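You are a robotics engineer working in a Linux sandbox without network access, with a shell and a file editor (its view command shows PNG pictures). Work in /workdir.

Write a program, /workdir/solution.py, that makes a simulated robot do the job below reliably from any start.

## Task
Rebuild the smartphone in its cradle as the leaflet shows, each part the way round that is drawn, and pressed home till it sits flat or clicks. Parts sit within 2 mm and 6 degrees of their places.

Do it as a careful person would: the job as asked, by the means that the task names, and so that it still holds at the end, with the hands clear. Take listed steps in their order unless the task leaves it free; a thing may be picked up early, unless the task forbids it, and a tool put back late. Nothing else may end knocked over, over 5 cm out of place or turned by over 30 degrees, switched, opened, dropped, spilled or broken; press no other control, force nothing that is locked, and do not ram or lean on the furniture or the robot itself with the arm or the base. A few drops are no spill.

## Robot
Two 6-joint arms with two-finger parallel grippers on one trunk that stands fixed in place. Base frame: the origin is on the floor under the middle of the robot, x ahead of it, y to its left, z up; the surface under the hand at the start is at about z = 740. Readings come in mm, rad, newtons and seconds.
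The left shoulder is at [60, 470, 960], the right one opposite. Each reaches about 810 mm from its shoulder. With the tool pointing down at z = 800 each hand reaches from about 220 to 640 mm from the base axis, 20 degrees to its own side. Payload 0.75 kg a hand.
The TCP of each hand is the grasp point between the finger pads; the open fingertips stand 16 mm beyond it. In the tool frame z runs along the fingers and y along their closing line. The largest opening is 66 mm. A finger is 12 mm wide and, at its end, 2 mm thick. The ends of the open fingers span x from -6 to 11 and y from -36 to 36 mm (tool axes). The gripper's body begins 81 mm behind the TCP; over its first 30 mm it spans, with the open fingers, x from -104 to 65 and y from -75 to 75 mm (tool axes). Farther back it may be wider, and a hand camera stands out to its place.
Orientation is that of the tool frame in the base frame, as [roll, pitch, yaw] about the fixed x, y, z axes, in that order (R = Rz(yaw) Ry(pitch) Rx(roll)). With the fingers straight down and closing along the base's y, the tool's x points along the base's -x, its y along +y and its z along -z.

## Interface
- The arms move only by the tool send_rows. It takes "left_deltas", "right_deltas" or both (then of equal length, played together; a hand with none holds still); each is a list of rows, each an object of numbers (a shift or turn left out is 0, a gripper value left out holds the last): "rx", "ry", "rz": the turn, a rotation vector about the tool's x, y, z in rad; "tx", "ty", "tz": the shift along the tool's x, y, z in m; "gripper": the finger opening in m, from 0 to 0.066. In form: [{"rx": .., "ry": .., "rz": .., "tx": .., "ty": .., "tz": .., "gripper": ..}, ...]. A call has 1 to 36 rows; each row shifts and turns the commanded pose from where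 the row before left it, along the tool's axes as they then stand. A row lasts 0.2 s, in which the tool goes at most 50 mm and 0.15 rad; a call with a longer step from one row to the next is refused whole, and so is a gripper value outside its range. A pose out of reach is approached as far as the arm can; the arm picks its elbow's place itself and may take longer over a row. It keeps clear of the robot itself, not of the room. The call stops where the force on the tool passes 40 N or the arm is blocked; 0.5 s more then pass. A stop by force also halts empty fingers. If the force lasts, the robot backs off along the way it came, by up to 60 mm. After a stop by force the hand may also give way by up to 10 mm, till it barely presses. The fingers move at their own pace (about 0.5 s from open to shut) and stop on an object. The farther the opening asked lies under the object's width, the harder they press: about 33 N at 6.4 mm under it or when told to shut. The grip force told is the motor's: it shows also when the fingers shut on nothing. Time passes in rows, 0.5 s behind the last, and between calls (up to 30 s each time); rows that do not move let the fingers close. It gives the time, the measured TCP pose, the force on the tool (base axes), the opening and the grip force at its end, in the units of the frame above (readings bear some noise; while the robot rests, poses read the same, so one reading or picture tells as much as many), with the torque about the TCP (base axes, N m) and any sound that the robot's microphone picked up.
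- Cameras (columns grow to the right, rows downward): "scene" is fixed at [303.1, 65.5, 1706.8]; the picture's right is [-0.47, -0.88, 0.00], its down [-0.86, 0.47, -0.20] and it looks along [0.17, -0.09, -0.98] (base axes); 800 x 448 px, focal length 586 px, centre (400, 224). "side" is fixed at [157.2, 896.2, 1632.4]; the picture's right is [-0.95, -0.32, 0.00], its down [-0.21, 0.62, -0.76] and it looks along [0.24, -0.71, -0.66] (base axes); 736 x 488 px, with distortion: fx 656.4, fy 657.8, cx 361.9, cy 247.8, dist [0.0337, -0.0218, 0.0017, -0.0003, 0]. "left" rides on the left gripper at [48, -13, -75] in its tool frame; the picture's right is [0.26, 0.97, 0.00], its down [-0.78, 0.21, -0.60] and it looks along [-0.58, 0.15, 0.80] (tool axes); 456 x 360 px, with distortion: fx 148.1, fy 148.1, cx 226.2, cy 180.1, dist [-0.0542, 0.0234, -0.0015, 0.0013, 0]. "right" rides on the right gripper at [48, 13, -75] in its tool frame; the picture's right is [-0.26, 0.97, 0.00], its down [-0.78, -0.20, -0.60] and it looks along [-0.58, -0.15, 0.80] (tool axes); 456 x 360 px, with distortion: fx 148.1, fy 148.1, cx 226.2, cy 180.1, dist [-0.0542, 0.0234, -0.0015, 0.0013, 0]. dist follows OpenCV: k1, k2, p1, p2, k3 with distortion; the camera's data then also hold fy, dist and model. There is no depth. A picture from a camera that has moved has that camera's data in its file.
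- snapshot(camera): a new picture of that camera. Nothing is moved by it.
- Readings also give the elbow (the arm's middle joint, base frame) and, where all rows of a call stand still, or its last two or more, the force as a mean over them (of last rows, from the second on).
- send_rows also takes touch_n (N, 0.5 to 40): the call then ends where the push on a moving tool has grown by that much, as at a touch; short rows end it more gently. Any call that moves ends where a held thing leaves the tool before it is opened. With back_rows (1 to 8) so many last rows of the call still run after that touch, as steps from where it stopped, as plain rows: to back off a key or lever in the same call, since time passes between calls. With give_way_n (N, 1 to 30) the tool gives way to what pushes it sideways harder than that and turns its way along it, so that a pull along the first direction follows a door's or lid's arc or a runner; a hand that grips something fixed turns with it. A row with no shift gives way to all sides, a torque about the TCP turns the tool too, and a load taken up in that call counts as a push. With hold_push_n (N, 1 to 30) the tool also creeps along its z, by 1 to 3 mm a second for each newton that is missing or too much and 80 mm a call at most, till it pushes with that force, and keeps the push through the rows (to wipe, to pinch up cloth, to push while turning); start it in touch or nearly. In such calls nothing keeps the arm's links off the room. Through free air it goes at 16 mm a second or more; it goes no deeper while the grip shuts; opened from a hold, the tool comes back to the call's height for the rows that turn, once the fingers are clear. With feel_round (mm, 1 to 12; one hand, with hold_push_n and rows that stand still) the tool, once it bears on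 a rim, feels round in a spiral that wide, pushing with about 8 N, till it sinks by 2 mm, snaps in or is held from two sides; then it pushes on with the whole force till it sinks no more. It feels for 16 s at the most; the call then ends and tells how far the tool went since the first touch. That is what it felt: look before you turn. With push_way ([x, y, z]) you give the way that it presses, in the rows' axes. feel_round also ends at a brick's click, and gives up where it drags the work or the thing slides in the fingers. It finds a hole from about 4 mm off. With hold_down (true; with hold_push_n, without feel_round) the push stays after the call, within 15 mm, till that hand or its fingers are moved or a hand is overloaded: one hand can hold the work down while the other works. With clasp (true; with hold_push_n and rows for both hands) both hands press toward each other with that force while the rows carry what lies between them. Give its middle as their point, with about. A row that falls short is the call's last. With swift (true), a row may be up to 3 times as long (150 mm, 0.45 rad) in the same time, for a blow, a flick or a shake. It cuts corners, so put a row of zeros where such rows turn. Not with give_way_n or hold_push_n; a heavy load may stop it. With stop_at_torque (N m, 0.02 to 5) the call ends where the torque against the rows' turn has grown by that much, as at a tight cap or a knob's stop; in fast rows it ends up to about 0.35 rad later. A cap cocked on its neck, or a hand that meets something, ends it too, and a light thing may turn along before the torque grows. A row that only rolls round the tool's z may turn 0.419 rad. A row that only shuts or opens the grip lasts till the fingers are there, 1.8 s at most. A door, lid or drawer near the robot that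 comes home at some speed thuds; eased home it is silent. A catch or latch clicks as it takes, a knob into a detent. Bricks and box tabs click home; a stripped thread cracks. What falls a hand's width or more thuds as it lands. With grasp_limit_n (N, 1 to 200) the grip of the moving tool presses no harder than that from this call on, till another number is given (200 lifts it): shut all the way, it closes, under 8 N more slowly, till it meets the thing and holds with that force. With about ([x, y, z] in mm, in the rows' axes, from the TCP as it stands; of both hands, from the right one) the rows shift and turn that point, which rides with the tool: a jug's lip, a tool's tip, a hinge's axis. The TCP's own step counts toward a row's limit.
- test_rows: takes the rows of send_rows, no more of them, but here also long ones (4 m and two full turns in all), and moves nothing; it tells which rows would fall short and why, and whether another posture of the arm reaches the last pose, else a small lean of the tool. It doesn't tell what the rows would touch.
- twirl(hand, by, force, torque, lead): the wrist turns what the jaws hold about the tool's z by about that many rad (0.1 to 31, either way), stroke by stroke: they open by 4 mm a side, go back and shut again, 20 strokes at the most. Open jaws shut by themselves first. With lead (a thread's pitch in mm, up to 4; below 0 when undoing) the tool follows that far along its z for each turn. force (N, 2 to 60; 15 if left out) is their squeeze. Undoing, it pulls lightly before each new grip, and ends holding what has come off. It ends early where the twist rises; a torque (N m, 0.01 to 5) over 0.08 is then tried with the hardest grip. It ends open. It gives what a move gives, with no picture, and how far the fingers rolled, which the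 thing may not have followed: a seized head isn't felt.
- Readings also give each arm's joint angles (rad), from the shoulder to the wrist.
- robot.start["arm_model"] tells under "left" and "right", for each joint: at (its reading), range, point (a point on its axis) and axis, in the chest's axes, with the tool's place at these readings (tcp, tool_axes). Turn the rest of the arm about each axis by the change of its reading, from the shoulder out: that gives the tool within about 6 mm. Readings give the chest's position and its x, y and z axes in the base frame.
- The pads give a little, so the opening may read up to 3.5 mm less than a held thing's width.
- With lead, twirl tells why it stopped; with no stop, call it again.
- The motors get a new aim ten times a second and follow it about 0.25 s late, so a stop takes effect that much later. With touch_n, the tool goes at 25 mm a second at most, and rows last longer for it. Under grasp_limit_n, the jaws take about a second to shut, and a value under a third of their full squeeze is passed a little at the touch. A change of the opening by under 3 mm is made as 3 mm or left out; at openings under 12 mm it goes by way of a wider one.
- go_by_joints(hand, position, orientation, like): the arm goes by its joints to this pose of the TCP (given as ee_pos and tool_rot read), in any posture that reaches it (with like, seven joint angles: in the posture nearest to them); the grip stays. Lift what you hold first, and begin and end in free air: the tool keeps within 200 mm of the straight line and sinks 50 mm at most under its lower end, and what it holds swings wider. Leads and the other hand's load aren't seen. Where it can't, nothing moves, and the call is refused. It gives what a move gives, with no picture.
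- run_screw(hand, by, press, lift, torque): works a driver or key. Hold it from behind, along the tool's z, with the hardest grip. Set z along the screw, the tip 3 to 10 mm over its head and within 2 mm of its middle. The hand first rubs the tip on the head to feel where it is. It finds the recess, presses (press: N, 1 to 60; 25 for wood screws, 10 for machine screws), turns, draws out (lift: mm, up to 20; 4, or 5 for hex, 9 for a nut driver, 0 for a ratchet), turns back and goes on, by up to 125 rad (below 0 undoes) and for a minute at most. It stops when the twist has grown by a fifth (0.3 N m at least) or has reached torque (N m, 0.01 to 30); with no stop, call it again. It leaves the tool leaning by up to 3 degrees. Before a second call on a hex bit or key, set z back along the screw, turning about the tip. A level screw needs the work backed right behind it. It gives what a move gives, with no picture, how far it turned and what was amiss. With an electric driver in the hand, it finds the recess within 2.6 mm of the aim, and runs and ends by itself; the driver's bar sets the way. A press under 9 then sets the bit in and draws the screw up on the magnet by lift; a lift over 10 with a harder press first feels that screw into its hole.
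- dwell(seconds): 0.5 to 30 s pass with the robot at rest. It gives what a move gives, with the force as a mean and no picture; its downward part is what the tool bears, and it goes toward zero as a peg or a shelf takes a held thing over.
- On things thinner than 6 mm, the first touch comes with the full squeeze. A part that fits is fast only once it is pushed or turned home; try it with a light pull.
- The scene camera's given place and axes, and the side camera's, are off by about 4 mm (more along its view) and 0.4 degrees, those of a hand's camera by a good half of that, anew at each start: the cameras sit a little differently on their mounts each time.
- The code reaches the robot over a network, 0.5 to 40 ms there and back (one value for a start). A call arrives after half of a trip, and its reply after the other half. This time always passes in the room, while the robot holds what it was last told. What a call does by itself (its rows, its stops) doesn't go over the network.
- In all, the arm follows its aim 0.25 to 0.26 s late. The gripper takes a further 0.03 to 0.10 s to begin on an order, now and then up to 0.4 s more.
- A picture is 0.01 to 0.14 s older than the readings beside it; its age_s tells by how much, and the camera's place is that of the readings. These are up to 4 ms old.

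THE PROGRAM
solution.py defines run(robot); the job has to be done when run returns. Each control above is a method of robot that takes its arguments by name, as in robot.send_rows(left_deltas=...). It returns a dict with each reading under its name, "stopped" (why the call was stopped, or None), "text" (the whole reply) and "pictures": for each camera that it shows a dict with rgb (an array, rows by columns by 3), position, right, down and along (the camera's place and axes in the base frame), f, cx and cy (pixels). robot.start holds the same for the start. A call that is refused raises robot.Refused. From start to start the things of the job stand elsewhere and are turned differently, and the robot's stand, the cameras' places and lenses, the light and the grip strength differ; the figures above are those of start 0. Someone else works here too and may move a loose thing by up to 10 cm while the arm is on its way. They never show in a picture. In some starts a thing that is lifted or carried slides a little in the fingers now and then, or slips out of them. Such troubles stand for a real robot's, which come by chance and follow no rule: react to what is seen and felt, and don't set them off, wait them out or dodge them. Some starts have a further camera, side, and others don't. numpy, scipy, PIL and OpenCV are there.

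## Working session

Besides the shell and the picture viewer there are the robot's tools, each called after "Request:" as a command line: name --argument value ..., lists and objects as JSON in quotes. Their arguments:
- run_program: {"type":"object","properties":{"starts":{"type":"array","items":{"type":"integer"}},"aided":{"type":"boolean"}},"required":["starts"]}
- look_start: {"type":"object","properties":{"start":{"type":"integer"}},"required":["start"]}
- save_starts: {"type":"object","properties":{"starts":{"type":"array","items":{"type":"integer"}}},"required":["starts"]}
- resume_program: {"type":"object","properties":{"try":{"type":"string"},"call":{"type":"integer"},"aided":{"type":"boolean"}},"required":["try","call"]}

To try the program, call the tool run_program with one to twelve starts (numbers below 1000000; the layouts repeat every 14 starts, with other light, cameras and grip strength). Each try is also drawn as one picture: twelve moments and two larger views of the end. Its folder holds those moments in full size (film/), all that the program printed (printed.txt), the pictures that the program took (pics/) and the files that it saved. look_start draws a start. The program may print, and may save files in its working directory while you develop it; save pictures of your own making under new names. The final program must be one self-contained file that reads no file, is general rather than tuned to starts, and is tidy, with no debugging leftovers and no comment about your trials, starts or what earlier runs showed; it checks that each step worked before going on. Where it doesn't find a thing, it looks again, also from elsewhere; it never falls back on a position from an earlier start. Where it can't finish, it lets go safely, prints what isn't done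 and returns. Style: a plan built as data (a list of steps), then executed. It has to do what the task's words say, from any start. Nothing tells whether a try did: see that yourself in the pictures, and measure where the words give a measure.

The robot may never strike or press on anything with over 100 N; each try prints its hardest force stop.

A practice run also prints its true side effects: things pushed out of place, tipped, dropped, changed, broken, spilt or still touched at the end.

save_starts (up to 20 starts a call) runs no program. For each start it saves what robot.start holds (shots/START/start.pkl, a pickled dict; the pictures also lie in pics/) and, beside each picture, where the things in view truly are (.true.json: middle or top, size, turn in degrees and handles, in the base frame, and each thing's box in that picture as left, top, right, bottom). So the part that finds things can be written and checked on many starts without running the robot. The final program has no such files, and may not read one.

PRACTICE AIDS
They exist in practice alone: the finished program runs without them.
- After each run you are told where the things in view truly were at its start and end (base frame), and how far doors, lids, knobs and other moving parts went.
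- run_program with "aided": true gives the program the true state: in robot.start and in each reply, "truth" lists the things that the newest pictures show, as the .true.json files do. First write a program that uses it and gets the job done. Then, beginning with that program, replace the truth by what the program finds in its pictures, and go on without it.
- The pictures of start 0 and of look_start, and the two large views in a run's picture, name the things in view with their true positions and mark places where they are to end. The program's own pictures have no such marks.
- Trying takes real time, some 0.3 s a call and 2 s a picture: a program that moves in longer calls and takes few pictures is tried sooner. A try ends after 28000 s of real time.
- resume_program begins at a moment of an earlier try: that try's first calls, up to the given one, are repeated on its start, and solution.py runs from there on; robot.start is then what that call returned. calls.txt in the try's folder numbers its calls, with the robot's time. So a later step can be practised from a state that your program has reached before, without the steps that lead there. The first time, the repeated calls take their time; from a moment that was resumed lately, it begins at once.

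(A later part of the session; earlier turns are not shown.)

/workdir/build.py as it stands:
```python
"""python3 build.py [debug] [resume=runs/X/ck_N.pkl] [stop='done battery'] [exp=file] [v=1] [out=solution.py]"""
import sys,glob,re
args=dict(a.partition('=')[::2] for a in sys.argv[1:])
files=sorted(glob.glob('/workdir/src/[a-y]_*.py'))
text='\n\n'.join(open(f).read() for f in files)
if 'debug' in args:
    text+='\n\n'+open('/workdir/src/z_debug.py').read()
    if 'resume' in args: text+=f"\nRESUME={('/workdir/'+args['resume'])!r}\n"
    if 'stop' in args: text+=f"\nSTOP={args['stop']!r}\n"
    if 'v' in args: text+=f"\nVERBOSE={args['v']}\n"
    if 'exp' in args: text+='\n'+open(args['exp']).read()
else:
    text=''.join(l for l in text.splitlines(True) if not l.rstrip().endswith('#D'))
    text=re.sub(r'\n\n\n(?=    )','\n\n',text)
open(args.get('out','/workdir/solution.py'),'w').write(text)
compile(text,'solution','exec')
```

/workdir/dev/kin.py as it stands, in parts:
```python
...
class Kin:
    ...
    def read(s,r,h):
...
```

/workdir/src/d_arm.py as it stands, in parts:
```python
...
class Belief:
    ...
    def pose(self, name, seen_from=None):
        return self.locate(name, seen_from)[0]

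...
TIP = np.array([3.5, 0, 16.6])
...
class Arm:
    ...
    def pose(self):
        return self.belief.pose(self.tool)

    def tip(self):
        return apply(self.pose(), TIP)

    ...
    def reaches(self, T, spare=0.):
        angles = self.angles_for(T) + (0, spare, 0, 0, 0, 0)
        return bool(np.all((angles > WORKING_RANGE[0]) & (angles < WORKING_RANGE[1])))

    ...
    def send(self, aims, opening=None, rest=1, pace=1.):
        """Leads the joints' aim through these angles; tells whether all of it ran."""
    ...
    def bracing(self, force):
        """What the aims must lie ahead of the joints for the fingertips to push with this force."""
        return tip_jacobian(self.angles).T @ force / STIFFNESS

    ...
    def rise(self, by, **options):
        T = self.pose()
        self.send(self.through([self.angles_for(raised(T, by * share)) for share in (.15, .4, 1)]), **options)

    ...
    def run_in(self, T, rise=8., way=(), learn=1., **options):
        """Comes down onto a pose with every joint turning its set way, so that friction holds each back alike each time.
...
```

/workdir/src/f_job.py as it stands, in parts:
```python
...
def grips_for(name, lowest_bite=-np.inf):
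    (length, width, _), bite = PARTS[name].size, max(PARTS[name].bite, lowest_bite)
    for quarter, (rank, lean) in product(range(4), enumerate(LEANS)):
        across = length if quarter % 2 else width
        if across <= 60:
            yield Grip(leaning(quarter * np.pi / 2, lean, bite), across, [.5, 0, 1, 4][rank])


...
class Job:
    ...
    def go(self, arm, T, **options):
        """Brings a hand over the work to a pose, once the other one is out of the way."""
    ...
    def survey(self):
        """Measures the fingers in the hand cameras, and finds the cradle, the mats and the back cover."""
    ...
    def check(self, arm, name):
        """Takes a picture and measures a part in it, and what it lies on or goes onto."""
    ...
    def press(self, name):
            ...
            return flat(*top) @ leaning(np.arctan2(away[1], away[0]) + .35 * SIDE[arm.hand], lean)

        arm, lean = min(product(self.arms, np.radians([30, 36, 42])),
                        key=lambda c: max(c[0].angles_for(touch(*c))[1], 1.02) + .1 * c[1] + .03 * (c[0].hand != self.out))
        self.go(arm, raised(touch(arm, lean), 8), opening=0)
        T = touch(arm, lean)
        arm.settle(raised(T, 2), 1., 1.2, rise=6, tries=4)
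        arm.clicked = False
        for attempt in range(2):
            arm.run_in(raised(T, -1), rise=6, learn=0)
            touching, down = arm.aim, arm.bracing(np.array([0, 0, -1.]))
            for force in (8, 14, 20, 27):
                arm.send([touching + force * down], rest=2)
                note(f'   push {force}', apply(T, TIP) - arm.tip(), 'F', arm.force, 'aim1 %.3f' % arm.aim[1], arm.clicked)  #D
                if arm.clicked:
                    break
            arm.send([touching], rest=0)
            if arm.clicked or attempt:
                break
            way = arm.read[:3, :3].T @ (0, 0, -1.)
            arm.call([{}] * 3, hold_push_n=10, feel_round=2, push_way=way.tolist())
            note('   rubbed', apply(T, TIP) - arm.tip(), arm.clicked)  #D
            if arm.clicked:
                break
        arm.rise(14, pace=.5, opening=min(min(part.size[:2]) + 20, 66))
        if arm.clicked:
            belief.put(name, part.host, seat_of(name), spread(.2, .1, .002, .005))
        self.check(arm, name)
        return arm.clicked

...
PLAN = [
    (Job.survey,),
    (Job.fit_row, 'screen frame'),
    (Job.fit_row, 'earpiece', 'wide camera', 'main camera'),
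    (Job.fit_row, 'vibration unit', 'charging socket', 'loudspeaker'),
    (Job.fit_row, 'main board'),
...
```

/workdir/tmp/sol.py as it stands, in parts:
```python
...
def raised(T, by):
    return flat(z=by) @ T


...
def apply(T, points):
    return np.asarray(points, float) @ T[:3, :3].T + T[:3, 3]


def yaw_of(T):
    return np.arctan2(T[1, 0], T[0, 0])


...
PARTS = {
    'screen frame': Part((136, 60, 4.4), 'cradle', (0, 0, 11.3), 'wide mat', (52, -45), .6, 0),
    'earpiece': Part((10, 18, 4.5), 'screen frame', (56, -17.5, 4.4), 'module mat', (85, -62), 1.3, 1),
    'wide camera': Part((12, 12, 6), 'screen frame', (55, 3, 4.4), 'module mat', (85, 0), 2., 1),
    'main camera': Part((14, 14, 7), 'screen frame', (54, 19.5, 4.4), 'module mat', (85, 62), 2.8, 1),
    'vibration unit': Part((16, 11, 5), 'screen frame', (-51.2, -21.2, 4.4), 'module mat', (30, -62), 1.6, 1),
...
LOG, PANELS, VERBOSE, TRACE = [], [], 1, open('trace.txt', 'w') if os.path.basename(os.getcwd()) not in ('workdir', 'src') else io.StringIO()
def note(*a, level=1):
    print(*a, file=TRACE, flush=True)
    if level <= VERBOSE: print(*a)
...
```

```bash
cd /workdir && python3 - <<'E'
import re
s=open('src/f_job.py').read()
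a=s.index("        for attempt in range(2):\n            arm.run_in(raised(T, -1)")
b=s.index("        arm.rise(14, pace=.5, opening=min(min")
s=s[:a]+'''        arm.run_in(raised(T, -1), rise=6, learn=0)
        touching, down = arm.aim, arm.bracing(np.array([0, 0, -1.]))
        for force in (6, 11, 16, 22):
            arm.send([touching + force * down], rest=2)
            note(f'   push {force}', apply(T, TIP) - arm.tip(), 'F', arm.force, 'aim1 %.3f' % arm.aim[1], arm.clicked)  #D
            if arm.clicked:
                break
        arm.send([touching], rest=0)
'''+s[b:]
open('src/f_job.py','w').write(s)
E
python3 build.py debug resume=runs/019_start14/ck_78.pkl v=1 && cat > tmp/e1.py <<'E'
def experiment(job):
    job.seated.append('earpiece')
    for action, *names in PLAN[1:]:
        action(job, *names)
E
python3 build.py debug resume=runs/019_start14/ck_78.pkl v=0 exp=tmp/e1.py
```

```text
(no output)
```

Request:
resume_program --try "019_start14" --call 78 --aided true

```text
start 14: the program ran to its end; ended at 406 s after 168 calls; force stops 0; side effects: none; picture: runs/020_start14/film.png
truly, at the start (base frame, mm): screen frame middle [553.0, 212.0, 756.0], turned -92.0 degrees; earpiece middle [559.0, -226.0, 755.0], turned -86.0 degrees; loudspeaker middle [496.0, -106.0, 756.0], turned -86.0 degrees; vibration unit middle [504.0, -230.0, 756.0], turned -86.0 degrees; main board middle [416.0, 217.0, 755.0], turned -92.0 degrees; flat battery pack middle [420.0, 307.0, 756.0], turned -92.0 degrees; main camera middle [551.0, -102.0, 756.0], turned -86.0 degrees; wide camera middle [555.0, -164.0, 756.0], turned -86.0 degrees; charging socket block middle [500.0, -168.0, 756.0], turned -86.0 degrees; chip shield middle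 [443.0, -137.0, 754.0], turned -86.0 degrees; card reader middle [447.0, -207.0, 754.0], turned -86.0 degrees; board cover middle [385.0, -131.0, 754.0], turned -86.0 degrees; speaker cover middle [391.0, -220.0, 754.0], turned -86.0 degrees; back cover middle [399.0, 62.0, 744.0], turned 5.0 degrees; module mat middle [470.0, -170.0, 746.0], turned -86.0 degrees; wide plug middle [355.0, -458.0, 744.0], turned -90.0 degrees
truly, at the end (base frame, mm): screen frame middle [540.0, 45.0, 761.0], turned -90.0 degrees; earpiece middle [596.0, 26.0, 765.0], turned -92.0 degrees; loudspeaker middle [496.0, -106.0, 756.0], turned -86.0 degrees; vibration unit middle [504.0, -230.0, 756.0], turned -86.0 degrees; main board middle [416.0, 217.0, 755.0], turned -92.0 degrees; flat battery pack middle [420.0, 307.0, 756.0], turned -92.0 degrees; main camera middle [594.0, 65.0, 766.0], turned -90.0 degrees; wide camera middle [595.0, 48.0, 765.0], turned -89.0 degrees; charging socket block middle [500.0, -168.0, 756.0], turned -86.0 degrees; chip shield middle [443.0, -137.0, 754.0], turned -86.0 degrees; card reader middle [447.0, -207.0, 754.0], turned -86.0 degrees; board cover middle [385.0, -131.0, 754.0], turned -86.0 degrees; speaker cover middle [391.0, -220.0, 754.0], turned -86.0 degrees; back cover middle [399.0, 62.0, 744.0], turned 5.0 degrees; module mat middle [470.0, -170.0, 746.0], turned -86.0 degrees; wide parts mat middle [503.0, 259.0, 746.0], turned -92.0 degrees
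LEG wide camera right cost 0.0 heading 0 lean 28 tilt None [400.   -40.   740.01   0.  ]
LEG wide camera left cost 0.5 heading 0 lean 36 tilt [0. 0.] None
CK 125 placed wide camera t=189 truth [595.0, 49.0, 766.0] yaw -91.0 tilt 0 [763.0, 769.0]
PRESSED wide camera True
CK 133 done wide camera t=199 truth [595.0, 48.0, 765.0] yaw -90.0 tilt 0 [762.0, 768.0]
LEG main camera right cost 0.0 heading 0 lean 28 tilt None [400.   -40.   740.01   0.  ]
LEG main camera left cost 0.0 heading 0 lean 28 tilt [0. 0.] None
CK 177 placed main camera t=264 truth [594.0, 66.0, 767.0] yaw -90.0 tilt 0 [763.0, 770.0]
PRESSED main camera True
CK 187 done main camera t=276 truth [594.0, 65.0, 766.0] yaw -90.0 tilt 0 [762.0, 769.0]
LEG vibration unit right cost 0.0 heading 0 lean 28 tilt [0. 0.] None
LEG vibration unit right cost 4.0 heading 0 lean 20 tilt [0. 0.] None
LEG vibration unit right cost 6.0 heading 90 lean 36 tilt [0. 0.] None
LEG vibration unit right cost 1.0 heading 0 lean 20 tilt [0. 0.] None
LEG vibration unit right cost 1.0 heading 0 lean 20 tilt [0. 0.] None
Traceback (most recent call last):
  File "solution.py", line 1323, in run
    try: experiment(job)
         ~~~~~~~~~~^^^^^
  File "solution.py", line 1338, in experiment
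    action(job, *names)
    ~~~~~~^^^^^^^^^^^^^
  File "solution.py", line 1227, in fit_row
    self.fit(name)
    ~~~~~~~~^^^^^^
  File "solution.py", line 1217, in fit
    raise Unfinished(f'the {name} could not be fitted')
<run_path>.Unfinished: the vibration unit could not be fitted

END calls 246 pictures 48 cpu 27
```

```bash
cd /workdir && grep -v "^   run" runs/020_start14/trace.txt | cut -c1-170 | grep -v "see . \(cradle\|module\|screen\)" | head -150
```

```text
LEG wide camera right cost 0.0 heading 0 lean 28 tilt None [400.   -40.   740.01   0.  ]
  picture 0 t=126.7
   see r wide camera     like 0.94 sup 0.76 shift [ 0.08  0.01 -0.02] [-0.  0. -2.] chi 0.2 blur 0.55
   OFFSET wide camera [ -41.71 -214.18   -8.35   -3.56    3.29   57.77]
  picture 1 t=128.6
   see r wide camera     like 0.92 sup 0.80 shift [-0.    0.    0.02] [-0. -0. -1.] chi 0.1 blur 0.55
   OFFSET wide camera [ -41.71 -214.17   -8.35   -3.56    3.33   57.25]
   shut [-0.19  1.49  0.44] width 11.0 of 12
  picture 2 t=143.3
   see r wide camera     like 0.94 sup 0.70 shift [-0.52 -1.39  0.15] [ 8. -2.  3.] chi 2.1 blur 0.56
   OFFSET wide camera [-200.15  -89.26  -10.28    2.35   -6.31   -1.56]
  picture 3 t=150.1
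   see r wide camera     like 0.91 sup 0.77 shift [-0.16  0.13  0.12] [ 0.  0. 11.] chi 0.3 blur 0.57
   OFFSET wide camera [-202.22  -87.66  -21.43   -4.29    1.9     5.93]
LEG wide camera left cost 0.5 heading 0 lean 36 tilt [0. 0.] None
  picture 4 t=157.1
   see l wide camera     like 0.92 sup 0.81 shift [-0.26 -0.39  0.14] [ 0. -0.  9.] chi 1.7 blur 0.57
   OFFSET wide camera [-202.21  -87.88  -21.31   -4.27    1.99   14.42]
  picture 5 t=159.0
   see l wide camera     like 0.91 sup 0.74 shift [-0.09 -0.11  0.04] [ 0. -0.  1.] chi 0.8 blur 0.57
   OFFSET wide camera [-202.29  -87.97  -21.27   -4.24    1.99   15.5 ]
   shut [-0.21  1.01  0.41] width 10.8 of 12
CK 109 held wide camera t=168 truth [393.0, -38.0, 766.0] yaw -89.0 tilt 0 [763.0, 769.0]
  picture 6 t=170.7
   see l wide camera     like 0.96 sup 0.77 shift [ 0.21 -1.    0.19] [  3.  -3. -15.] chi 1.3 blur 0.55
   OFFSET wide camera [ -0.77  -4.36  14.82 -94.13 -85.24  -9.6 ]
  picture 7 t=175.7
   see l wide camera     like 0.96 sup 0.73 shift [-0.01 -0.01  0.05] [-0. -4. -0.] chi 0.4 blur 0.55
   OFFSET wide camera [  1.58  -0.37   7.68 -95.41 -96.43   0.36]
   down [  1.77  -1.     0.67 -98.4  -92.84   4.84] corner [ 1.8  -1.08 -0.48]
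   drag [  -0.57    1.38    2.15 -108.37  -95.25    6.3 ] corner [-0.55  1.28  0.93] F [ 17.  -14.6  -4. ]
   ease [   0.03    0.31    2.52 -112.01  -99.26    4.94] corner [0.06 0.21 1.26] F [ 4.8 -2.7 -2.7]
  picture 8 t=188.8
   see l wide camera     like 0.93 sup 0.76 shift [0.62 0.04 0.06] [ 5. -3.  2.] chi 0.6 blur 0.56
   OFFSET wide camera [ 0.61  0.04  0.05  5.46 -2.72  1.75]
CK 125 placed wide camera t=189 truth [595.0, 49.0, 766.0] yaw -91.0 tilt 0 [763.0, 769.0]
   push 6 [-0.23  1.73 -0.05] F [-4.2  4.4  9.8] aim1 1.052 False
NEWS 196.9 ['heard: snap']
   push 11 [-0.1   1.61  0.5 ] F [ 1.1  0.7 15.5] aim1 1.070 True
  picture 9 t=199.2
   see l wide camera     like 0.95 sup 0.80 shift [-0.02 -0.12  0.01] [ 0. -0.  0.] chi 0.6 blur 0.58
   OFFSET wide camera [-0.02 -0.1   0.    0.06 -0.02  0.3 ]
PRESSED wide camera True
CK 133 done wide camera t=199 truth [595.0, 48.0, 765.0] yaw -90.0 tilt 0 [762.0, 768.0]
LEG main camera right cost 0.0 heading 0 lean 28 tilt None [400.   -40.   740.01   0.  ]
  picture 10 t=206.6
   see r main camera     like 0.92 sup 0.74 shift [ 0.14  0.09 -0.02] [-0.  0. -0.] chi 0.3 blur 0.56
   OFFSET main camera [ -43.75 -168.43   -8.67   -4.17    3.49   61.75]
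  picture 11 t=210.1
   see r main camera     like 0.89 sup 0.74 shift [ 0.07 -0.1  -0.02] [ 0.  0. -0.] chi 0.7 blur 0.58
   OFFSET main camera [ -43.72 -168.48   -8.68   -4.17    3.48   61.85]
   shut [ 0.33 -0.02  0.07] width 13.0 of 14
  picture 12 t=219.9
   see r main camera     like 0.92 sup 0.78 shift [-0.37 -0.05 -0.09] [-3. -1. -9.] chi 0.7 blur 0.58
   OFFSET main camera [-197.8  -105.34  -10.01   -4.89   -6.98  -15.11]
  picture 13 t=227.0
   see r main camera     like 0.94 sup 0.82 shift [-0.16 -0.55 -0.12] [-0. -0. 14.] chi 0.4 blur 0.59
   OFFSET main camera [-200.99 -104.57  -21.62   -4.95    1.67   17.63]
LEG main camera left cost 0.0 heading 0 lean 28 tilt [0. 0.] None
  picture 14 t=234.5
   see l main camera     like 0.94 sup 0.82 shift [-0.16 -0.33  0.02] [ 0. -0. -1.] chi 1.5 blur 0.58
   OFFSET main camera [-201.02 -104.69  -21.57   -4.93    1.65   16.61]
  picture 15 t=236.4
   see l main camera     like 0.95 sup 0.83 shift [-0.12 -0.29  0.08] [ 0. -0.  0.] chi 1.9 blur 0.55
   OFFSET main camera [-201.12 -104.77  -21.54   -4.88    1.58   15.83]
   shut [ 0.42  0.95 -0.24] width 13.0 of 14
CK 162 held main camera t=245 truth [392.0, -40.0, 767.0] yaw -89.0 tilt 0 [763.0, 771.0]
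  picture 16 t=248.0
   see l main camera     like 0.88 sup 0.74 shift [ 0.5  -0.74 -0.04] [9. 1. 5.] chi 1.1 blur 0.55
   OFFSET main camera [  1.24  -2.33  12.98 -69.36 -70.84  11.77]
  picture 17 t=251.5
   see l main camera     like 0.87 sup 0.73 shift [ 0.02 -0.03 -0.03] [ 3. -3.  8.] chi 0.5 blur 0.55
   OFFSET main camera [  1.17  -0.99   9.41 -72.84 -83.29   8.24]
   down [  1.45  -0.6    0.36 -79.21 -81.96   1.73] corner [ 1.49 -0.66 -0.76]
   drag [ -0.49   0.86   0.48 -84.61 -85.33   6.33] corner [-0.48  0.76 -0.7 ] F [ 16.5 -14.3  -3.6]
   ease [ -0.28   0.33   0.41 -87.13 -85.4    6.88] corner [-0.28  0.23 -0.79] F [-0.2  2.7 -1.3]
  picture 18 t=263.9
   see l main camera     like 0.92 sup 0.84 shift [ 0.03  0.29 -0.23] [-2.  3. -8.] chi 0.5 blur 0.56
   OFFSET main camera [ 0.03  0.29 -0.21 -2.21  3.02 -7.78]
CK 177 placed main camera t=264 truth [594.0, 66.0, 767.0] yaw -90.0 tilt 0 [763.0, 770.0]
   push 6 [-1.03 -0.05 -0.49] F [-1.2  1.3  9.8] aim1 1.042 False
NEWS 274.4 ['heard: snap']
   push 11 [-0.76 -0.28  0.12] F [-1.8  2.  16. ] aim1 1.059 True
  picture 19 t=276.4
   see l main camera     like 0.93 sup 0.85 shift [ 0.05 -0.   -0.04] [-0.  0.  1.] chi 0.3 blur 0.55
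   OFFSET main camera [ 0.04 -0.   -0.01  0.03  0.05  0.93]
PRESSED main camera True
CK 187 done main camera t=276 truth [594.0, 65.0, 766.0] yaw -90.0 tilt 0 [762.0, 769.0]
LEG vibration unit right cost 0.0 heading 0 lean 28 tilt [0. 0.] None
  picture 20 t=282.7
   see r vibration unit  like 0.88 sup 0.27 shift [ 0.09  0.06 -0.05] [0. 0. 1.] chi 0.3 blur 0.55
   OFFSET vibration unit [  14.17 -254.8    -8.8    -1.45    3.66   62.92]
  picture 21 t=285.3
     rough 0.027 [ 511. -229.  180.]
     rough 0.027 [ 511. -229.    0.]
     rough 0.006 [ 512. -170.  270.]
     rough 0.006 [ 512. -170.   90.]
   candidate vibration unit [ 509.79 -229.58  752.76] 180.0 0.86 0.27
   candidate vibration unit [ 509.79 -229.58  752.76] 0.0 0.86 0.27
  picture 22 t=288.0
     rough 0.026 [ 507. -229.  195.]
     rough 0.026 [ 507. -229.   15.]
     rough 0.011 [ 496. -154.  345.]
     rough 0.011 [ 496. -154.  165.]
   candidate vibration unit [ 507.75 -229.16  745.75] -165.0 0.13 0.29
   candidate vibration unit [ 507.75 -229.16  745.75] 15.0 0.13 0.29
   candidate vibration unit [ 499.57 -161.64  757.82] -15.0 0.63 0.35
   candidate vibration unit [ 499.57 -161.64  757.82] 165.0 0.63 0.35
  picture 23 t=291.4
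     rough 0.031 [ 518. -229.  180.]
     rough 0.031 [ 518. -229.    0.]
     rough 0.025 [ 311. -131.  345.]
     rough 0.025 [ 311. -131.  165.]
   candidate vibration unit [ 516.8  -229.13  745.78] 180.0 0.92 0.59
   see r vibration unit  like 0.92 sup 0.59 shift [ 1.56 -0.12 -0.11] [  8.   6. -36.] chi 0.5 blur 0.55
LEG vibration unit right cost 4.0 heading 0 lean 20 tilt [0. 0.] None
  picture 24 t=298.9
   see r vibration unit  like -0.01 sup 0.23 shift [ 0.49 -0.04  0.65] [  5.   2. -24.] chi 0.5 blur 0.57
   OFFSET vibration unit [  19.88 -253.95  -15.94   -7.17   15.47 3103.63]
  picture 25 t=306.5
     rough 0.027 [ 511. -229.  180.]
     rough 0.027 [ 511. -229.    0.]
     rough 0.002 [ 506. -177.  345.]
     rough 0.002 [ 506. -177.  165.]
   candidate vibration unit [ 509.81 -229.79  752.71] 180.0 0.87 0.29
   candidate vibration unit [ 509.81 -229.79  752.71] 0.0 0.87 0.29
   candidate vibration unit [ 505.53 -178.22  745.77] -15.0 0.51 0.23
   candidate vibration unit [ 505.53 -178.22  745.77] 165.0 0.51 0.23
  picture 26 t=309.4
     rough 0.030 [ 508. -229.  195.]
     rough 0.030 [ 508. -229.   15.]
     rough 0.015 [ 508. -229.  345.]
     rough 0.015 [ 508. -229.  165.]
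   candidate vibration unit [ 508.08 -229.16  745.7 ] -165.0 -0.03 0.06
   candidate vibration unit [ 508.08 -229.16  745.7 ] 15.0 -0.03 0.06
   candidate vibration unit [ 508.08 -229.16  745.7 ] -15.0 0.32 0.06
   candidate vibration unit [ 508.08 -229.16  745.7 ] 165.0 0.32 0.06
  picture 27 t=312.3
     rough 0.025 [ 508. -252.  345.]
     rough 0.025 [ 508. -252.  165.]
     rough 0.024 [ 504. -429.  255.]
     rough 0.024 [ 504. -429.   75.]
   candidate vibration unit [ 508.28 -252.25  744.23] -15.0 0.74 0.11
   candidate vibration unit [ 508.28 -252.25  744.23] 165.0 0.74 0.11
   candidate vibration unit [ 504.27 -431.58  740.01] -105.0 0.11 -0.00
   candidate vibration unit [ 504.27 -431.58  740.01] 75.0 0.11 -0.00
  picture 28 t=315.5
     rough 0.010 [495. -92. 195.]
     rough 0.010 [495. -92.  15.]
     rough 0.009 [492. -90. 285.]
```

View /workdir/runs/020_start14/fits0.png

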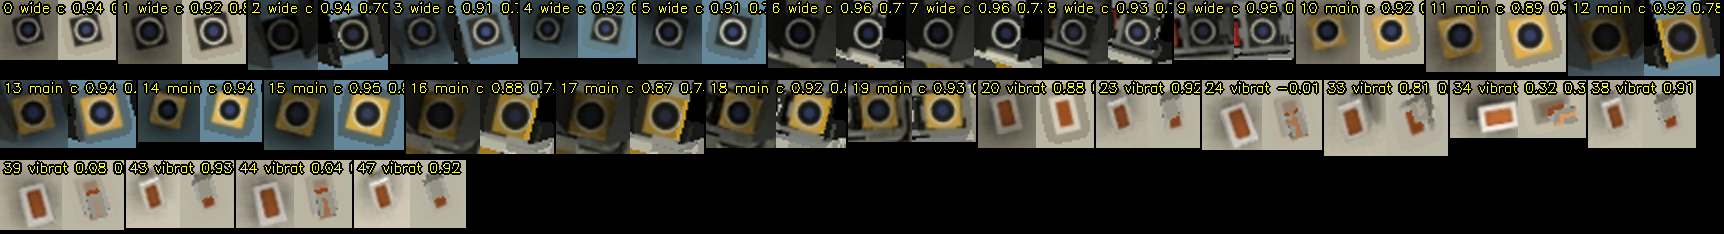

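```bash
cd /workdir
cat > tmp/e2.py <<'E'
def experiment(job):
    job.survey()
    for name in PARTS:
        arm = job.arms[PARTS[name].mat == 'module mat']
        grips = [g for g in grips_for(name) if arm.reaches(raised(job.belief.pose(name) @ g.pose, 30))]
        if not grips: note('no grip', name); continue
        g = min(grips, key=lambda g: g.cost + abs(yaw_of(g.pose)))
        job.go(arm, raised(job.belief.pose(name) @ g.pose, PARTS[name].size[2] + 18), opening=min(g.across + 30, 66))
        note('PART', name, len(LOG), job.check(arm, name), level=2)
        LOG[-1]['part'] = name
        LOG[-1]['after'] = {n: job.belief.pose(n, arm.camera) for n in job.belief.local}
E
python3 build.py debug v=0 exp=tmp/e2.py
```

```text
(no output)
```

Request:
run_program --starts '[19,3,5,9,12,18]' --aided true

```text
start 19: the program ran to its end; ended at 25 s after 11 calls; force stops 0; side effects: none; picture: runs/021_start19/film.png
truly, at the start (base frame, mm): screen frame middle [545.0, 153.0, 756.0], turned -80.0 degrees; earpiece middle [625.0, -314.0, 755.0], turned -86.0 degrees; loudspeaker middle [562.0, -195.0, 756.0], turned -86.0 degrees; vibration unit middle [570.0, -318.0, 756.0], turned -86.0 degrees; main board middle [410.0, 129.0, 755.0], turned -80.0 degrees; flat battery pack middle [394.0, 217.0, 756.0], turned -80.0 degrees; main camera middle [617.0, -191.0, 756.0], turned -86.0 degrees; wide camera middle [621.0, -252.0, 756.0], turned -86.0 degrees; charging socket block middle [566.0, -256.0, 756.0], turned -86.0 degrees; chip shield middle [509.0, -225.0, 754.0], turned -86.0 degrees; card reader middle [514.0, -295.0, 754.0], turned -86.0 degrees; board cover middle [451.0, -219.0, 754.0], turned -86.0 degrees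; speaker cover middle [458.0, -309.0, 754.0], turned -86.0 degrees; back cover middle [559.0, 280.0, 750.0], turned 121.0 degrees; module mat middle [536.0, -259.0, 746.0], turned -86.0 degrees; wide parts mat middle [485.0, 188.0, 746.0], turned -80.0 degrees
truly, at the end (base frame, mm): screen frame middle [545.0, 153.0, 756.0], turned -80.0 degrees; earpiece middle [625.0, -314.0, 755.0], turned -86.0 degrees; loudspeaker middle [562.0, -195.0, 756.0], turned -86.0 degrees; vibration unit middle [570.0, -318.0, 756.0], turned -86.0 degrees; main board middle [410.0, 129.0, 755.0], turned -80.0 degrees; flat battery pack middle [394.0, 217.0, 756.0], turned -80.0 degrees; main camera middle [617.0, -191.0, 756.0], turned -86.0 degrees; wide camera middle [621.0, -252.0, 756.0], turned -86.0 degrees; charging socket block middle [566.0, -256.0, 756.0], turned -86.0 degrees; chip shield middle [509.0, -225.0, 754.0], turned -86.0 degrees; card reader middle [514.0, -295.0, 754.0], turned -86.0 degrees; board cover middle [451.0, -219.0, 754.0], turned -86.0 degrees; speaker cover middle [458.0, -309.0, 754.0], turned -86.0 degrees; back cover middle [559.0, 280.0, 750.0], turned 121.0 degrees; wide parts mat middle [485.0, 188.0, 746.0], turned -80.0 degrees; module mat middle [536.0, -259.0, 746.0], turned -86.0 degrees
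Traceback (most recent call last):
  File "solution.py", line 1323, in run
    try: experiment(job)
         ~~~~~~~~~~^^^^^
  File "solution.py", line 1334, in experiment
    job.survey()
    ~~~~~~~~~~^^
  File "solution.py", line 981, in survey
    self.find_fixture(left, 'wide mat', 500, 220)
    ~~~~~~~~~~~~~~~~~^^^^^^^^^^^^^^^^^^^^^^^^^^^^
  File "solution.py", line 999, in find_fixture
    raise Unfinished(f'the {name} was not found')
<run_path>.Unfinished: the wide mat was not found

END calls 11 pictures 5 cpu 3

start 3: the program ran to its end; ended at 42 s after 22 calls; force stops 0; side effects: none; picture: runs/021_start3/film.png
truly, at the start (base frame, mm): screen frame middle [570.0, 210.0, 756.0], turned -80.0 degrees; earpiece middle [604.0, -277.0, 755.0], turned -97.0 degrees; loudspeaker middle [564.0, -147.0, 756.0], turned -97.0 degrees; vibration unit middle [549.0, -270.0, 756.0], turned -97.0 degrees; main board middle [435.0, 186.0, 755.0], turned -80.0 degrees; flat battery pack middle [419.0, 274.0, 756.0], turned -80.0 degrees; main camera middle [619.0, -154.0, 756.0], turned -97.0 degrees; wide camera middle [611.0, -216.0, 756.0], turned -97.0 degrees; charging socket block middle [557.0, -209.0, 756.0], turned -97.0 degrees; chip shield middle [506.0, -167.0, 754.0], turned -97.0 degrees; card reader middle [498.0, -237.0, 754.0], turned -97.0 degrees; board cover middle [451.0, -151.0, 754.0], turned -97.0 degrees; speaker cover middle [440.0, -240.0, 754.0], turned -97.0 degrees; back cover middle [595.0, 354.0, 748.0], turned 80.0 degrees; wide parts mat middle [510.0, 245.0, 746.0], turned -80.0 degrees; module mat middle [527.0, -205.0, 746.0], turned -97.0 degrees
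truly, at the end (base frame, mm): screen frame middle [570.0, 210.0, 756.0], turned -80.0 degrees; earpiece middle [604.0, -277.0, 755.0], turned -97.0 degrees; loudspeaker middle [564.0, -147.0, 756.0], turned -97.0 degrees; vibration unit middle [549.0, -270.0, 756.0], turned -97.0 degrees; main board middle [435.0, 186.0, 755.0], turned -80.0 degrees; flat battery pack middle [419.0, 274.0, 756.0], turned -80.0 degrees; main camera middle [619.0, -154.0, 756.0], turned -97.0 degrees; wide camera middle [611.0, -216.0, 756.0], turned -97.0 degrees; charging socket block middle [557.0, -209.0, 756.0], turned -97.0 degrees; chip shield middle [506.0, -167.0, 754.0], turned -97.0 degrees; card reader middle [498.0, -237.0, 754.0], turned -97.0 degrees; board cover middle [451.0, -151.0, 754.0], turned -97.0 degrees; speaker cover middle [440.0, -240.0, 754.0], turned -97.0 degrees; back cover middle [595.0, 354.0, 748.0], turned 80.0 degrees; module mat middle [527.0, -205.0, 746.0], turned -97.0 degrees; wide parts mat middle [510.0, 245.0, 746.0], turned -80.0 degrees
Traceback (most recent call last):
  File "solution.py", line 1323, in run
    try: experiment(job)
         ~~~~~~~~~~^^^^^
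  File "solution.py", line 1334, in experiment
    job.survey()
    ~~~~~~~~~~^^
  File "solution.py", line 984, in survey
    self.find_fixture(right, 'module mat', 500, -180)
    ~~~~~~~~~~~~~~~~~^^^^^^^^^^^^^^^^^^^^^^^^^^^^^^^^
  File "solution.py", line 999, in find_fixture
    raise Unfinished(f'the {name} was not found')
<run_path>.Unfinished: the module mat was not found

END calls 22 pictures 10 cpu 6

start 5: the program ran to its end; ended at 25 s after 11 calls; force stops 0; side effects: none; picture: runs/021_start5/film.png
truly, at the start (base frame, mm): screen frame middle [545.0, 153.0, 756.0], turned -80.0 degrees; earpiece middle [625.0, -315.0, 755.0], turned -86.0 degrees; loudspeaker middle [562.0, -195.0, 756.0], turned -86.0 degrees; vibration unit middle [570.0, -318.0, 756.0], turned -86.0 degrees; main board middle [410.0, 129.0, 755.0], turned -80.0 degrees; flat battery pack middle [394.0, 217.0, 756.0], turned -80.0 degrees; main camera middle [616.0, -191.0, 756.0], turned -86.0 degrees; wide camera middle [621.0, -253.0, 756.0], turned -86.0 degrees; charging socket block middle [566.0, -257.0, 756.0], turned -86.0 degrees; chip shield middle [509.0, -226.0, 754.0], turned -86.0 degrees; card reader middle [514.0, -295.0, 754.0], turned -86.0 degrees; board cover middle [451.0, -220.0, 754.0], turned -86.0 degrees; speaker cover middle [457.0, -309.0, 754.0], turned -86.0 degrees; back cover middle [559.0, 280.0, 750.0], turned 121.0 degrees; module mat middle [536.0, -259.0, 746.0], turned -86.0 degrees; wide plug middle [354.0, -558.0, 744.0], turned -90.0 degrees
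truly, at the end (base frame, mm): screen frame middle [545.0, 153.0, 756.0], turned -80.0 degrees; earpiece middle [625.0, -315.0, 755.0], turned -86.0 degrees; loudspeaker middle [562.0, -195.0, 756.0], turned -86.0 degrees; vibration unit middle [570.0, -318.0, 756.0], turned -86.0 degrees; main board middle [410.0, 129.0, 755.0], turned -80.0 degrees; flat battery pack middle [394.0, 217.0, 756.0], turned -80.0 degrees; main camera middle [616.0, -191.0, 756.0], turned -86.0 degrees; wide camera middle [621.0, -253.0, 756.0], turned -86.0 degrees; charging socket block middle [566.0, -257.0, 756.0], turned -86.0 degrees; chip shield middle [509.0, -226.0, 754.0], turned -86.0 degrees; card reader middle [514.0, -295.0, 754.0], turned -86.0 degrees; board cover middle [451.0, -220.0, 754.0], turned -86.0 degrees; speaker cover middle [457.0, -309.0, 754.0], turned -86.0 degrees; back cover middle [559.0, 280.0, 750.0], turned 121.0 degrees; wide parts mat middle [485.0, 188.0, 746.0], turned -80.0 degrees; module mat middle [536.0, -259.0, 746.0], turned -86.0 degrees
Traceback (most recent call last):
  File "solution.py", line 1323, in run
    try: experiment(job)
         ~~~~~~~~~~^^^^^
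  File "solution.py", line 1334, in experiment
    job.survey()
    ~~~~~~~~~~^^
  File "solution.py", line 981, in survey
    self.find_fixture(left, 'wide mat', 500, 220)
    ~~~~~~~~~~~~~~~~~^^^^^^^^^^^^^^^^^^^^^^^^^^^^
  File "solution.py", line 999, in find_fixture
    raise Unfinished(f'the {name} was not found')
<run_path>.Unfinished: the wide mat was not found

END calls 11 pictures 5 cpu 2

start 9: the program ran to its end; ended at 25 s after 11 calls; force stops 0; side effects: none; picture: runs/021_start9/film.png
truly, at the start (base frame, mm): screen frame middle [531.0, 227.0, 756.0], turned -88.0 degrees; earpiece middle [579.0, -154.0, 755.0], turned -87.0 degrees; loudspeaker middle [518.0, -33.0, 756.0], turned -87.0 degrees; vibration unit middle [524.0, -157.0, 756.0], turned -87.0 degrees; main board middle [394.0, 222.0, 755.0], turned -88.0 degrees; flat battery pack middle [391.0, 312.0, 756.0], turned -88.0 degrees; main camera middle [573.0, -30.0, 756.0], turned -87.0 degrees; wide camera middle [576.0, -92.0, 756.0], turned -87.0 degrees; charging socket block middle [521.0, -95.0, 756.0], turned -87.0 degrees; chip shield middle [464.0, -63.0, 754.0], turned -87.0 degrees; card reader middle [468.0, -133.0, 754.0], turned -87.0 degrees; board cover middle [407.0, -56.0, 754.0], turned -87.0 degrees; speaker cover middle [412.0, -146.0, 754.0], turned -87.0 degrees; back cover middle [514.0, 391.0, 749.0], turned -15.0 degrees; wide parts mat middle [477.0, 270.0, 746.0], turned -88.0 degrees; module mat middle [491.0, -96.0, 746.0], turned -87.0 degrees
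truly, at the end (base frame, mm): screen frame middle [531.0, 227.0, 756.0], turned -88.0 degrees; earpiece middle [579.0, -154.0, 755.0], turned -87.0 degrees; loudspeaker middle [518.0, -33.0, 756.0], turned -87.0 degrees; vibration unit middle [524.0, -157.0, 756.0], turned -87.0 degrees; main board middle [394.0, 222.0, 755.0], turned -88.0 degrees; flat battery pack middle [391.0, 312.0, 756.0], turned -88.0 degrees; main camera middle [573.0, -30.0, 756.0], turned -87.0 degrees; wide camera middle [576.0, -92.0, 756.0], turned -87.0 degrees; charging socket block middle [521.0, -95.0, 756.0], turned -87.0 degrees; chip shield middle [464.0, -63.0, 754.0], turned -87.0 degrees; card reader middle [468.0, -133.0, 754.0], turned -87.0 degrees; board cover middle [407.0, -56.0, 754.0], turned -87.0 degrees; speaker cover middle [412.0, -146.0, 754.0], turned -87.0 degrees; back cover middle [514.0, 391.0, 749.0], turned -15.0 degrees; wide parts mat middle [477.0, 270.0, 746.0], turned -88.0 degrees; wide plug middle [354.0, -408.0, 744.0], turned -90.0 degrees
Traceback (most recent call last):
  File "solution.py", line 1323, in run
    try: experiment(job)
         ~~~~~~~~~~^^^^^
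  File "solution.py", line 1334, in experiment
    job.survey()
    ~~~~~~~~~~^^
  File "solution.py", line 981, in survey
    self.find_fixture(left, 'wide mat', 500, 220)
    ~~~~~~~~~~~~~~~~~^^^^^^^^^^^^^^^^^^^^^^^^^^^^
  File "solution.py", line 999, in find_fixture
    raise Unfinished(f'the {name} was not found')
<run_path>.Unfinished: the wide mat was not found

END calls 11 pictures 5 cpu 2

start 12: the program ran to its end; ended at 34 s after 16 calls; force stops 0; side effects: none; picture: runs/021_start12/film.png
truly, at the start (base frame, mm): screen frame middle [522.0, 227.0, 756.0], turned -100.0 degrees; earpiece middle [538.0, -220.0, 755.0], turned -104.0 degrees; loudspeaker middle [515.0, -86.0, 756.0], turned -104.0 degrees; vibration unit middle [484.0, -207.0, 756.0], turned -104.0 degrees; main board middle [387.0, 252.0, 755.0], turned -100.0 degrees; flat battery pack middle [403.0, 340.0, 756.0], turned -100.0 degrees; main camera middle [568.0, -100.0, 756.0], turned -104.0 degrees; wide camera middle [553.0, -160.0, 756.0], turned -104.0 degrees; charging socket block middle [499.0, -146.0, 756.0], turned -104.0 degrees; chip shield middle [455.0, -99.0, 754.0], turned -104.0 degrees; card reader middle [438.0, -167.0, 754.0], turned -104.0 degrees; board cover middle [402.0, -75.0, 754.0], turned -104.0 degrees; speaker cover middle [380.0, -162.0, 754.0], turned -104.0 degrees; back cover middle [548.0, 382.0, 749.0], turned -79.0 degrees; module mat middle [470.0, -139.0, 746.0], turned -104.0 degrees; wide parts mat middle [479.0, 281.0, 746.0], turned -100.0 degrees
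truly, at the end (base frame, mm): screen frame middle [522.0, 227.0, 756.0], turned -100.0 degrees; earpiece middle [538.0, -220.0, 755.0], turned -104.0 degrees; loudspeaker middle [515.0, -86.0, 756.0], turned -104.0 degrees; vibration unit middle [484.0, -207.0, 756.0], turned -104.0 degrees; main board middle [387.0, 252.0, 755.0], turned -100.0 degrees; flat battery pack middle [403.0, 340.0, 756.0], turned -100.0 degrees; main camera middle [568.0, -100.0, 756.0], turned -104.0 degrees; wide camera middle [553.0, -160.0, 756.0], turned -104.0 degrees; charging socket block middle [499.0, -146.0, 756.0], turned -104.0 degrees; chip shield middle [455.0, -99.0, 754.0], turned -104.0 degrees; card reader middle [438.0, -167.0, 754.0], turned -104.0 degrees; board cover middle [402.0, -75.0, 754.0], turned -104.0 degrees; speaker cover middle [380.0, -162.0, 754.0], turned -104.0 degrees; back cover middle [548.0, 382.0, 749.0], turned -79.0 degrees; module mat middle [470.0, -139.0, 746.0], turned -104.0 degrees; wide parts mat middle [479.0, 281.0, 746.0], turned -100.0 degrees
Traceback (most recent call last):
  File "solution.py", line 1323, in run
    try: experiment(job)
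         ~~~~~~~~~~^^^^^
  File "solution.py", line 1334, in experiment
    job.survey()
    ~~~~~~~~~~^^
  File "solution.py", line 984, in survey
    self.find_fixture(right, 'module mat', 500, -180)
    ~~~~~~~~~~~~~~~~~^^^^^^^^^^^^^^^^^^^^^^^^^^^^^^^^
  File "solution.py", line 999, in find_fixture
    raise Unfinished(f'the {name} was not found')
<run_path>.Unfinished: the module mat was not found

END calls 16 pictures 7 cpu 5

start 18: the program ran to its end; ended at 25 s after 11 calls; force stops 0; side effects: none; picture: runs/021_start18/film.png
truly, at the start (base frame, mm): screen frame middle [570.0, 149.0, 756.0], turned -84.0 degrees; earpiece middle [553.0, -305.0, 755.0], turned -104.0 degrees; loudspeaker middle [530.0, -171.0, 756.0], turned -104.0 degrees; vibration unit middle [500.0, -292.0, 756.0], turned -104.0 degrees; main board middle [434.0, 136.0, 755.0], turned -84.0 degrees; flat battery pack middle [425.0, 226.0, 756.0], turned -84.0 degrees; main camera middle [583.0, -185.0, 756.0], turned -104.0 degrees; wide camera middle [568.0, -245.0, 756.0], turned -104.0 degrees; charging socket block middle [515.0, -232.0, 756.0], turned -104.0 degrees; chip shield middle [470.0, -184.0, 754.0], turned -104.0 degrees; card reader middle [453.0, -252.0, 754.0], turned -104.0 degrees; board cover middle [417.0, -161.0, 754.0], turned -104.0 degrees; speaker cover middle [395.0, -248.0, 754.0], turned -104.0 degrees; back cover middle [534.0, 320.0, 748.0], turned 64.0 degrees; module mat middle [486.0, -224.0, 746.0], turned -104.0 degrees; wide parts mat middle [514.0, 189.0, 746.0], turned -84.0 degrees
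truly, at the end (base frame, mm): screen frame middle [570.0, 149.0, 756.0], turned -84.0 degrees; earpiece middle [553.0, -305.0, 755.0], turned -104.0 degrees; loudspeaker middle [530.0, -171.0, 756.0], turned -104.0 degrees; vibration unit middle [500.0, -292.0, 756.0], turned -104.0 degrees; main board middle [434.0, 136.0, 755.0], turned -84.0 degrees; flat battery pack middle [425.0, 226.0, 756.0], turned -84.0 degrees; main camera middle [583.0, -185.0, 756.0], turned -104.0 degrees; wide camera middle [568.0, -245.0, 756.0], turned -104.0 degrees; charging socket block middle [515.0, -232.0, 756.0], turned -104.0 degrees; chip shield middle [470.0, -184.0, 754.0], turned -104.0 degrees; card reader middle [453.0, -252.0, 754.0], turned -104.0 degrees; board cover middle [417.0, -161.0, 754.0], turned -104.0 degrees; speaker cover middle [395.0, -248.0, 754.0], turned -104.0 degrees; back cover middle [534.0, 320.0, 748.0], turned 64.0 degrees; wide parts mat middle [514.0, 189.0, 746.0], turned -84.0 degrees; wide plug middle [355.0, -508.0, 744.0], turned -90.0 degrees
Traceback (most recent call last):
  File "solution.py", line 1323, in run
    try: experiment(job)
         ~~~~~~~~~~^^^^^
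  File "solution.py", line 1334, in experiment
    job.survey()
    ~~~~~~~~~~^^
  File "solution.py", line 981, in survey
    self.find_fixture(left, 'wide mat', 500, 220)
    ~~~~~~~~~~~~~~~~~^^^^^^^^^^^^^^^^^^^^^^^^^^^^
  File "solution.py", line 999, in find_fixture
    raise Unfinished(f'the {name} was not found')
<run_path>.Unfinished: the wide mat was not found

END calls 11 pictures 5 cpu 3
```

```bash
cd /workdir && for s in 19 3 9 18; do echo == $s; grep -v "^   run\|Trace\|File\|~~\|job\.\|self\.\|raise\|try" runs/021_start$s/trace.txt | cut -c1-130 | grep -v rough| tail -22; done; cat > tmp/v2.py <<'E'
import pickle,sys,cv2,numpy as np
ims=[]
for spec in sys.argv[2:]:
    r,i=spec.split(':')
    l=pickle.load(open(f'runs/{r}/log.pkl','rb'))
    for k in eval(i):
        im=np.ascontiguousarray(l[k]['pic']['rgb'][::-1,::-1,::-1]); cv2.putText(im,f'{r} {k}',(3,14),0,.5,(0,255,255),1); ims.append(im)
c=int(sys.argv[1])
while len(ims)%c: ims.append(ims[0]*0)
cv2.imwrite('tmp/a.png',np.vstack([np.hstack(ims[i:i+c]) for i in range(0,len(ims),c)]))
E
python3 tmp/v2.py 3 021_start19:[1] 021_start3:[6] 021_start9:[1] 021_start18:[1] 021_start12:[3] 021_start5:[1]
```

```text
== 19
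  picture 0 t=13.3
   candidate cradle [535.55 -46.78 746.  ] 4.0 0.88 0.64
   see l cradle          like 0.88 sup 0.64 shift [ 1.5  -4.47  0.3 ] [-38.  47. -35.] chi 1.7 blur 0.70
   see l cradle          like 0.89 sup 0.66 shift [-0.12 -0.36  0.07] [ 2.  2. -1.] chi 1.2 blur 0.55
   see l left tool       like 0.84 sup 0.45 shift [-0.07  0.   -0.02] [1. 1. 0.] chi 0.8 blur 0.55
  picture 1 t=16.8
  picture 2 t=19.4
  picture 3 t=22.4
  picture 4 t=25.0
<run_path>.Unfinished: the wide mat was not found

END calls 11 pictures 5 cpu 3
== 3
   see l cradle          like 0.90 sup 0.71 shift [-0.17 -1.25  2.55] [ 32. -24.  39.] chi 1.3 blur 0.70
   see l cradle          like 0.90 sup 0.71 shift [ 0.11 -0.05  0.09] [ 0. -0.  0.] chi 0.5 blur 0.55
   see l left tool       like 0.89 sup 0.64 shift [ 0.07  0.05 -0.42] [ 1. -0.  1.] chi 1.4 blur 0.55
  picture 1 t=16.9
  picture 2 t=19.5
  picture 3 t=22.5
  picture 4 t=25.0
   candidate wide mat [507.07 237.67 746.  ] 8.0 0.83 0.65
   see l wide mat        like 0.83 sup 0.65 shift [ 0.1  -0.77 -1.19] [-7.  3. 31.] chi 1.3 blur 0.55
   see l wide mat        like 0.83 sup 0.65 shift [ 0.01  0.01 -0.05] [-1. -0. -0.] chi 0.3 blur 0.55
   see l left tool       like 0.96 sup 0.79 shift [ 0.01  0.02 -0.04] [0. 1. 0.] chi 0.4 blur 0.55
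  picture 5 t=27.9
   see l wide mat        like 0.78 sup 0.60 shift [0.1  0.11 0.79] [-2.  0.  1.] chi 1.6 blur 0.55
   candidate back cover [593.52 346.49 746.01] 168.0 0.89 0.77
   see l back cover      like 0.89 sup 0.77 shift [-0.08 -1.2  -3.36] [100.  -0.  33.] chi 2.4 blur 0.55
  picture 6 t=34.2
  picture 7 t=36.8
  picture 8 t=39.7
  picture 9 t=42.2
<run_path>.Unfinished: the module mat was not found

END calls 22 pictures 10 cpu 6
== 9
  picture 0 t=13.9
   candidate cradle [542.23 100.13 746.  ] -4.0 0.95 0.86
   see l cradle          like 0.95 sup 0.86 shift [-0.08 -0.01  1.55] [27.  6. 37.] chi 1.0 blur 0.70
   see l cradle          like 0.95 sup 0.86 shift [-0.02  0.02  0.03] [ 0.  0. -0.] chi 0.2 blur 0.75
   see l left tool       like 0.89 sup 0.65 shift [ 0.04 -0.01 -0.25] [1. 0. 1.] chi 1.0 blur 0.80
  picture 1 t=17.4
  picture 2 t=20.0
  picture 3 t=23.0
  picture 4 t=25.4
<run_path>.Unfinished: the wide mat was not found

END calls 11 pictures 5 cpu 2
== 18
  picture 0 t=13.5
   candidate cradle [542.23  -6.71 746.  ] 0.0 0.94 0.83
   see l cradle          like 0.94 sup 0.83 shift [-0.85 -0.61  1.2 ] [ 11. -16. -14.] chi 0.6 blur 0.70
   see l cradle          like 0.94 sup 0.83 shift [ 0.01 -0.03  0.05] [-0. -0.  0.] chi 0.4 blur 0.72
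   see l left tool       like 0.87 sup 0.70 shift [-0.05 -0.12 -0.22] [-1.  1. -1.] chi 1.6 blur 0.74
  picture 1 t=17.1
  picture 2 t=19.6
  picture 3 t=22.6
  picture 4 t=25.2
<run_path>.Unfinished: the wide mat was not found

END calls 11 pictures 5 cpu 3
```

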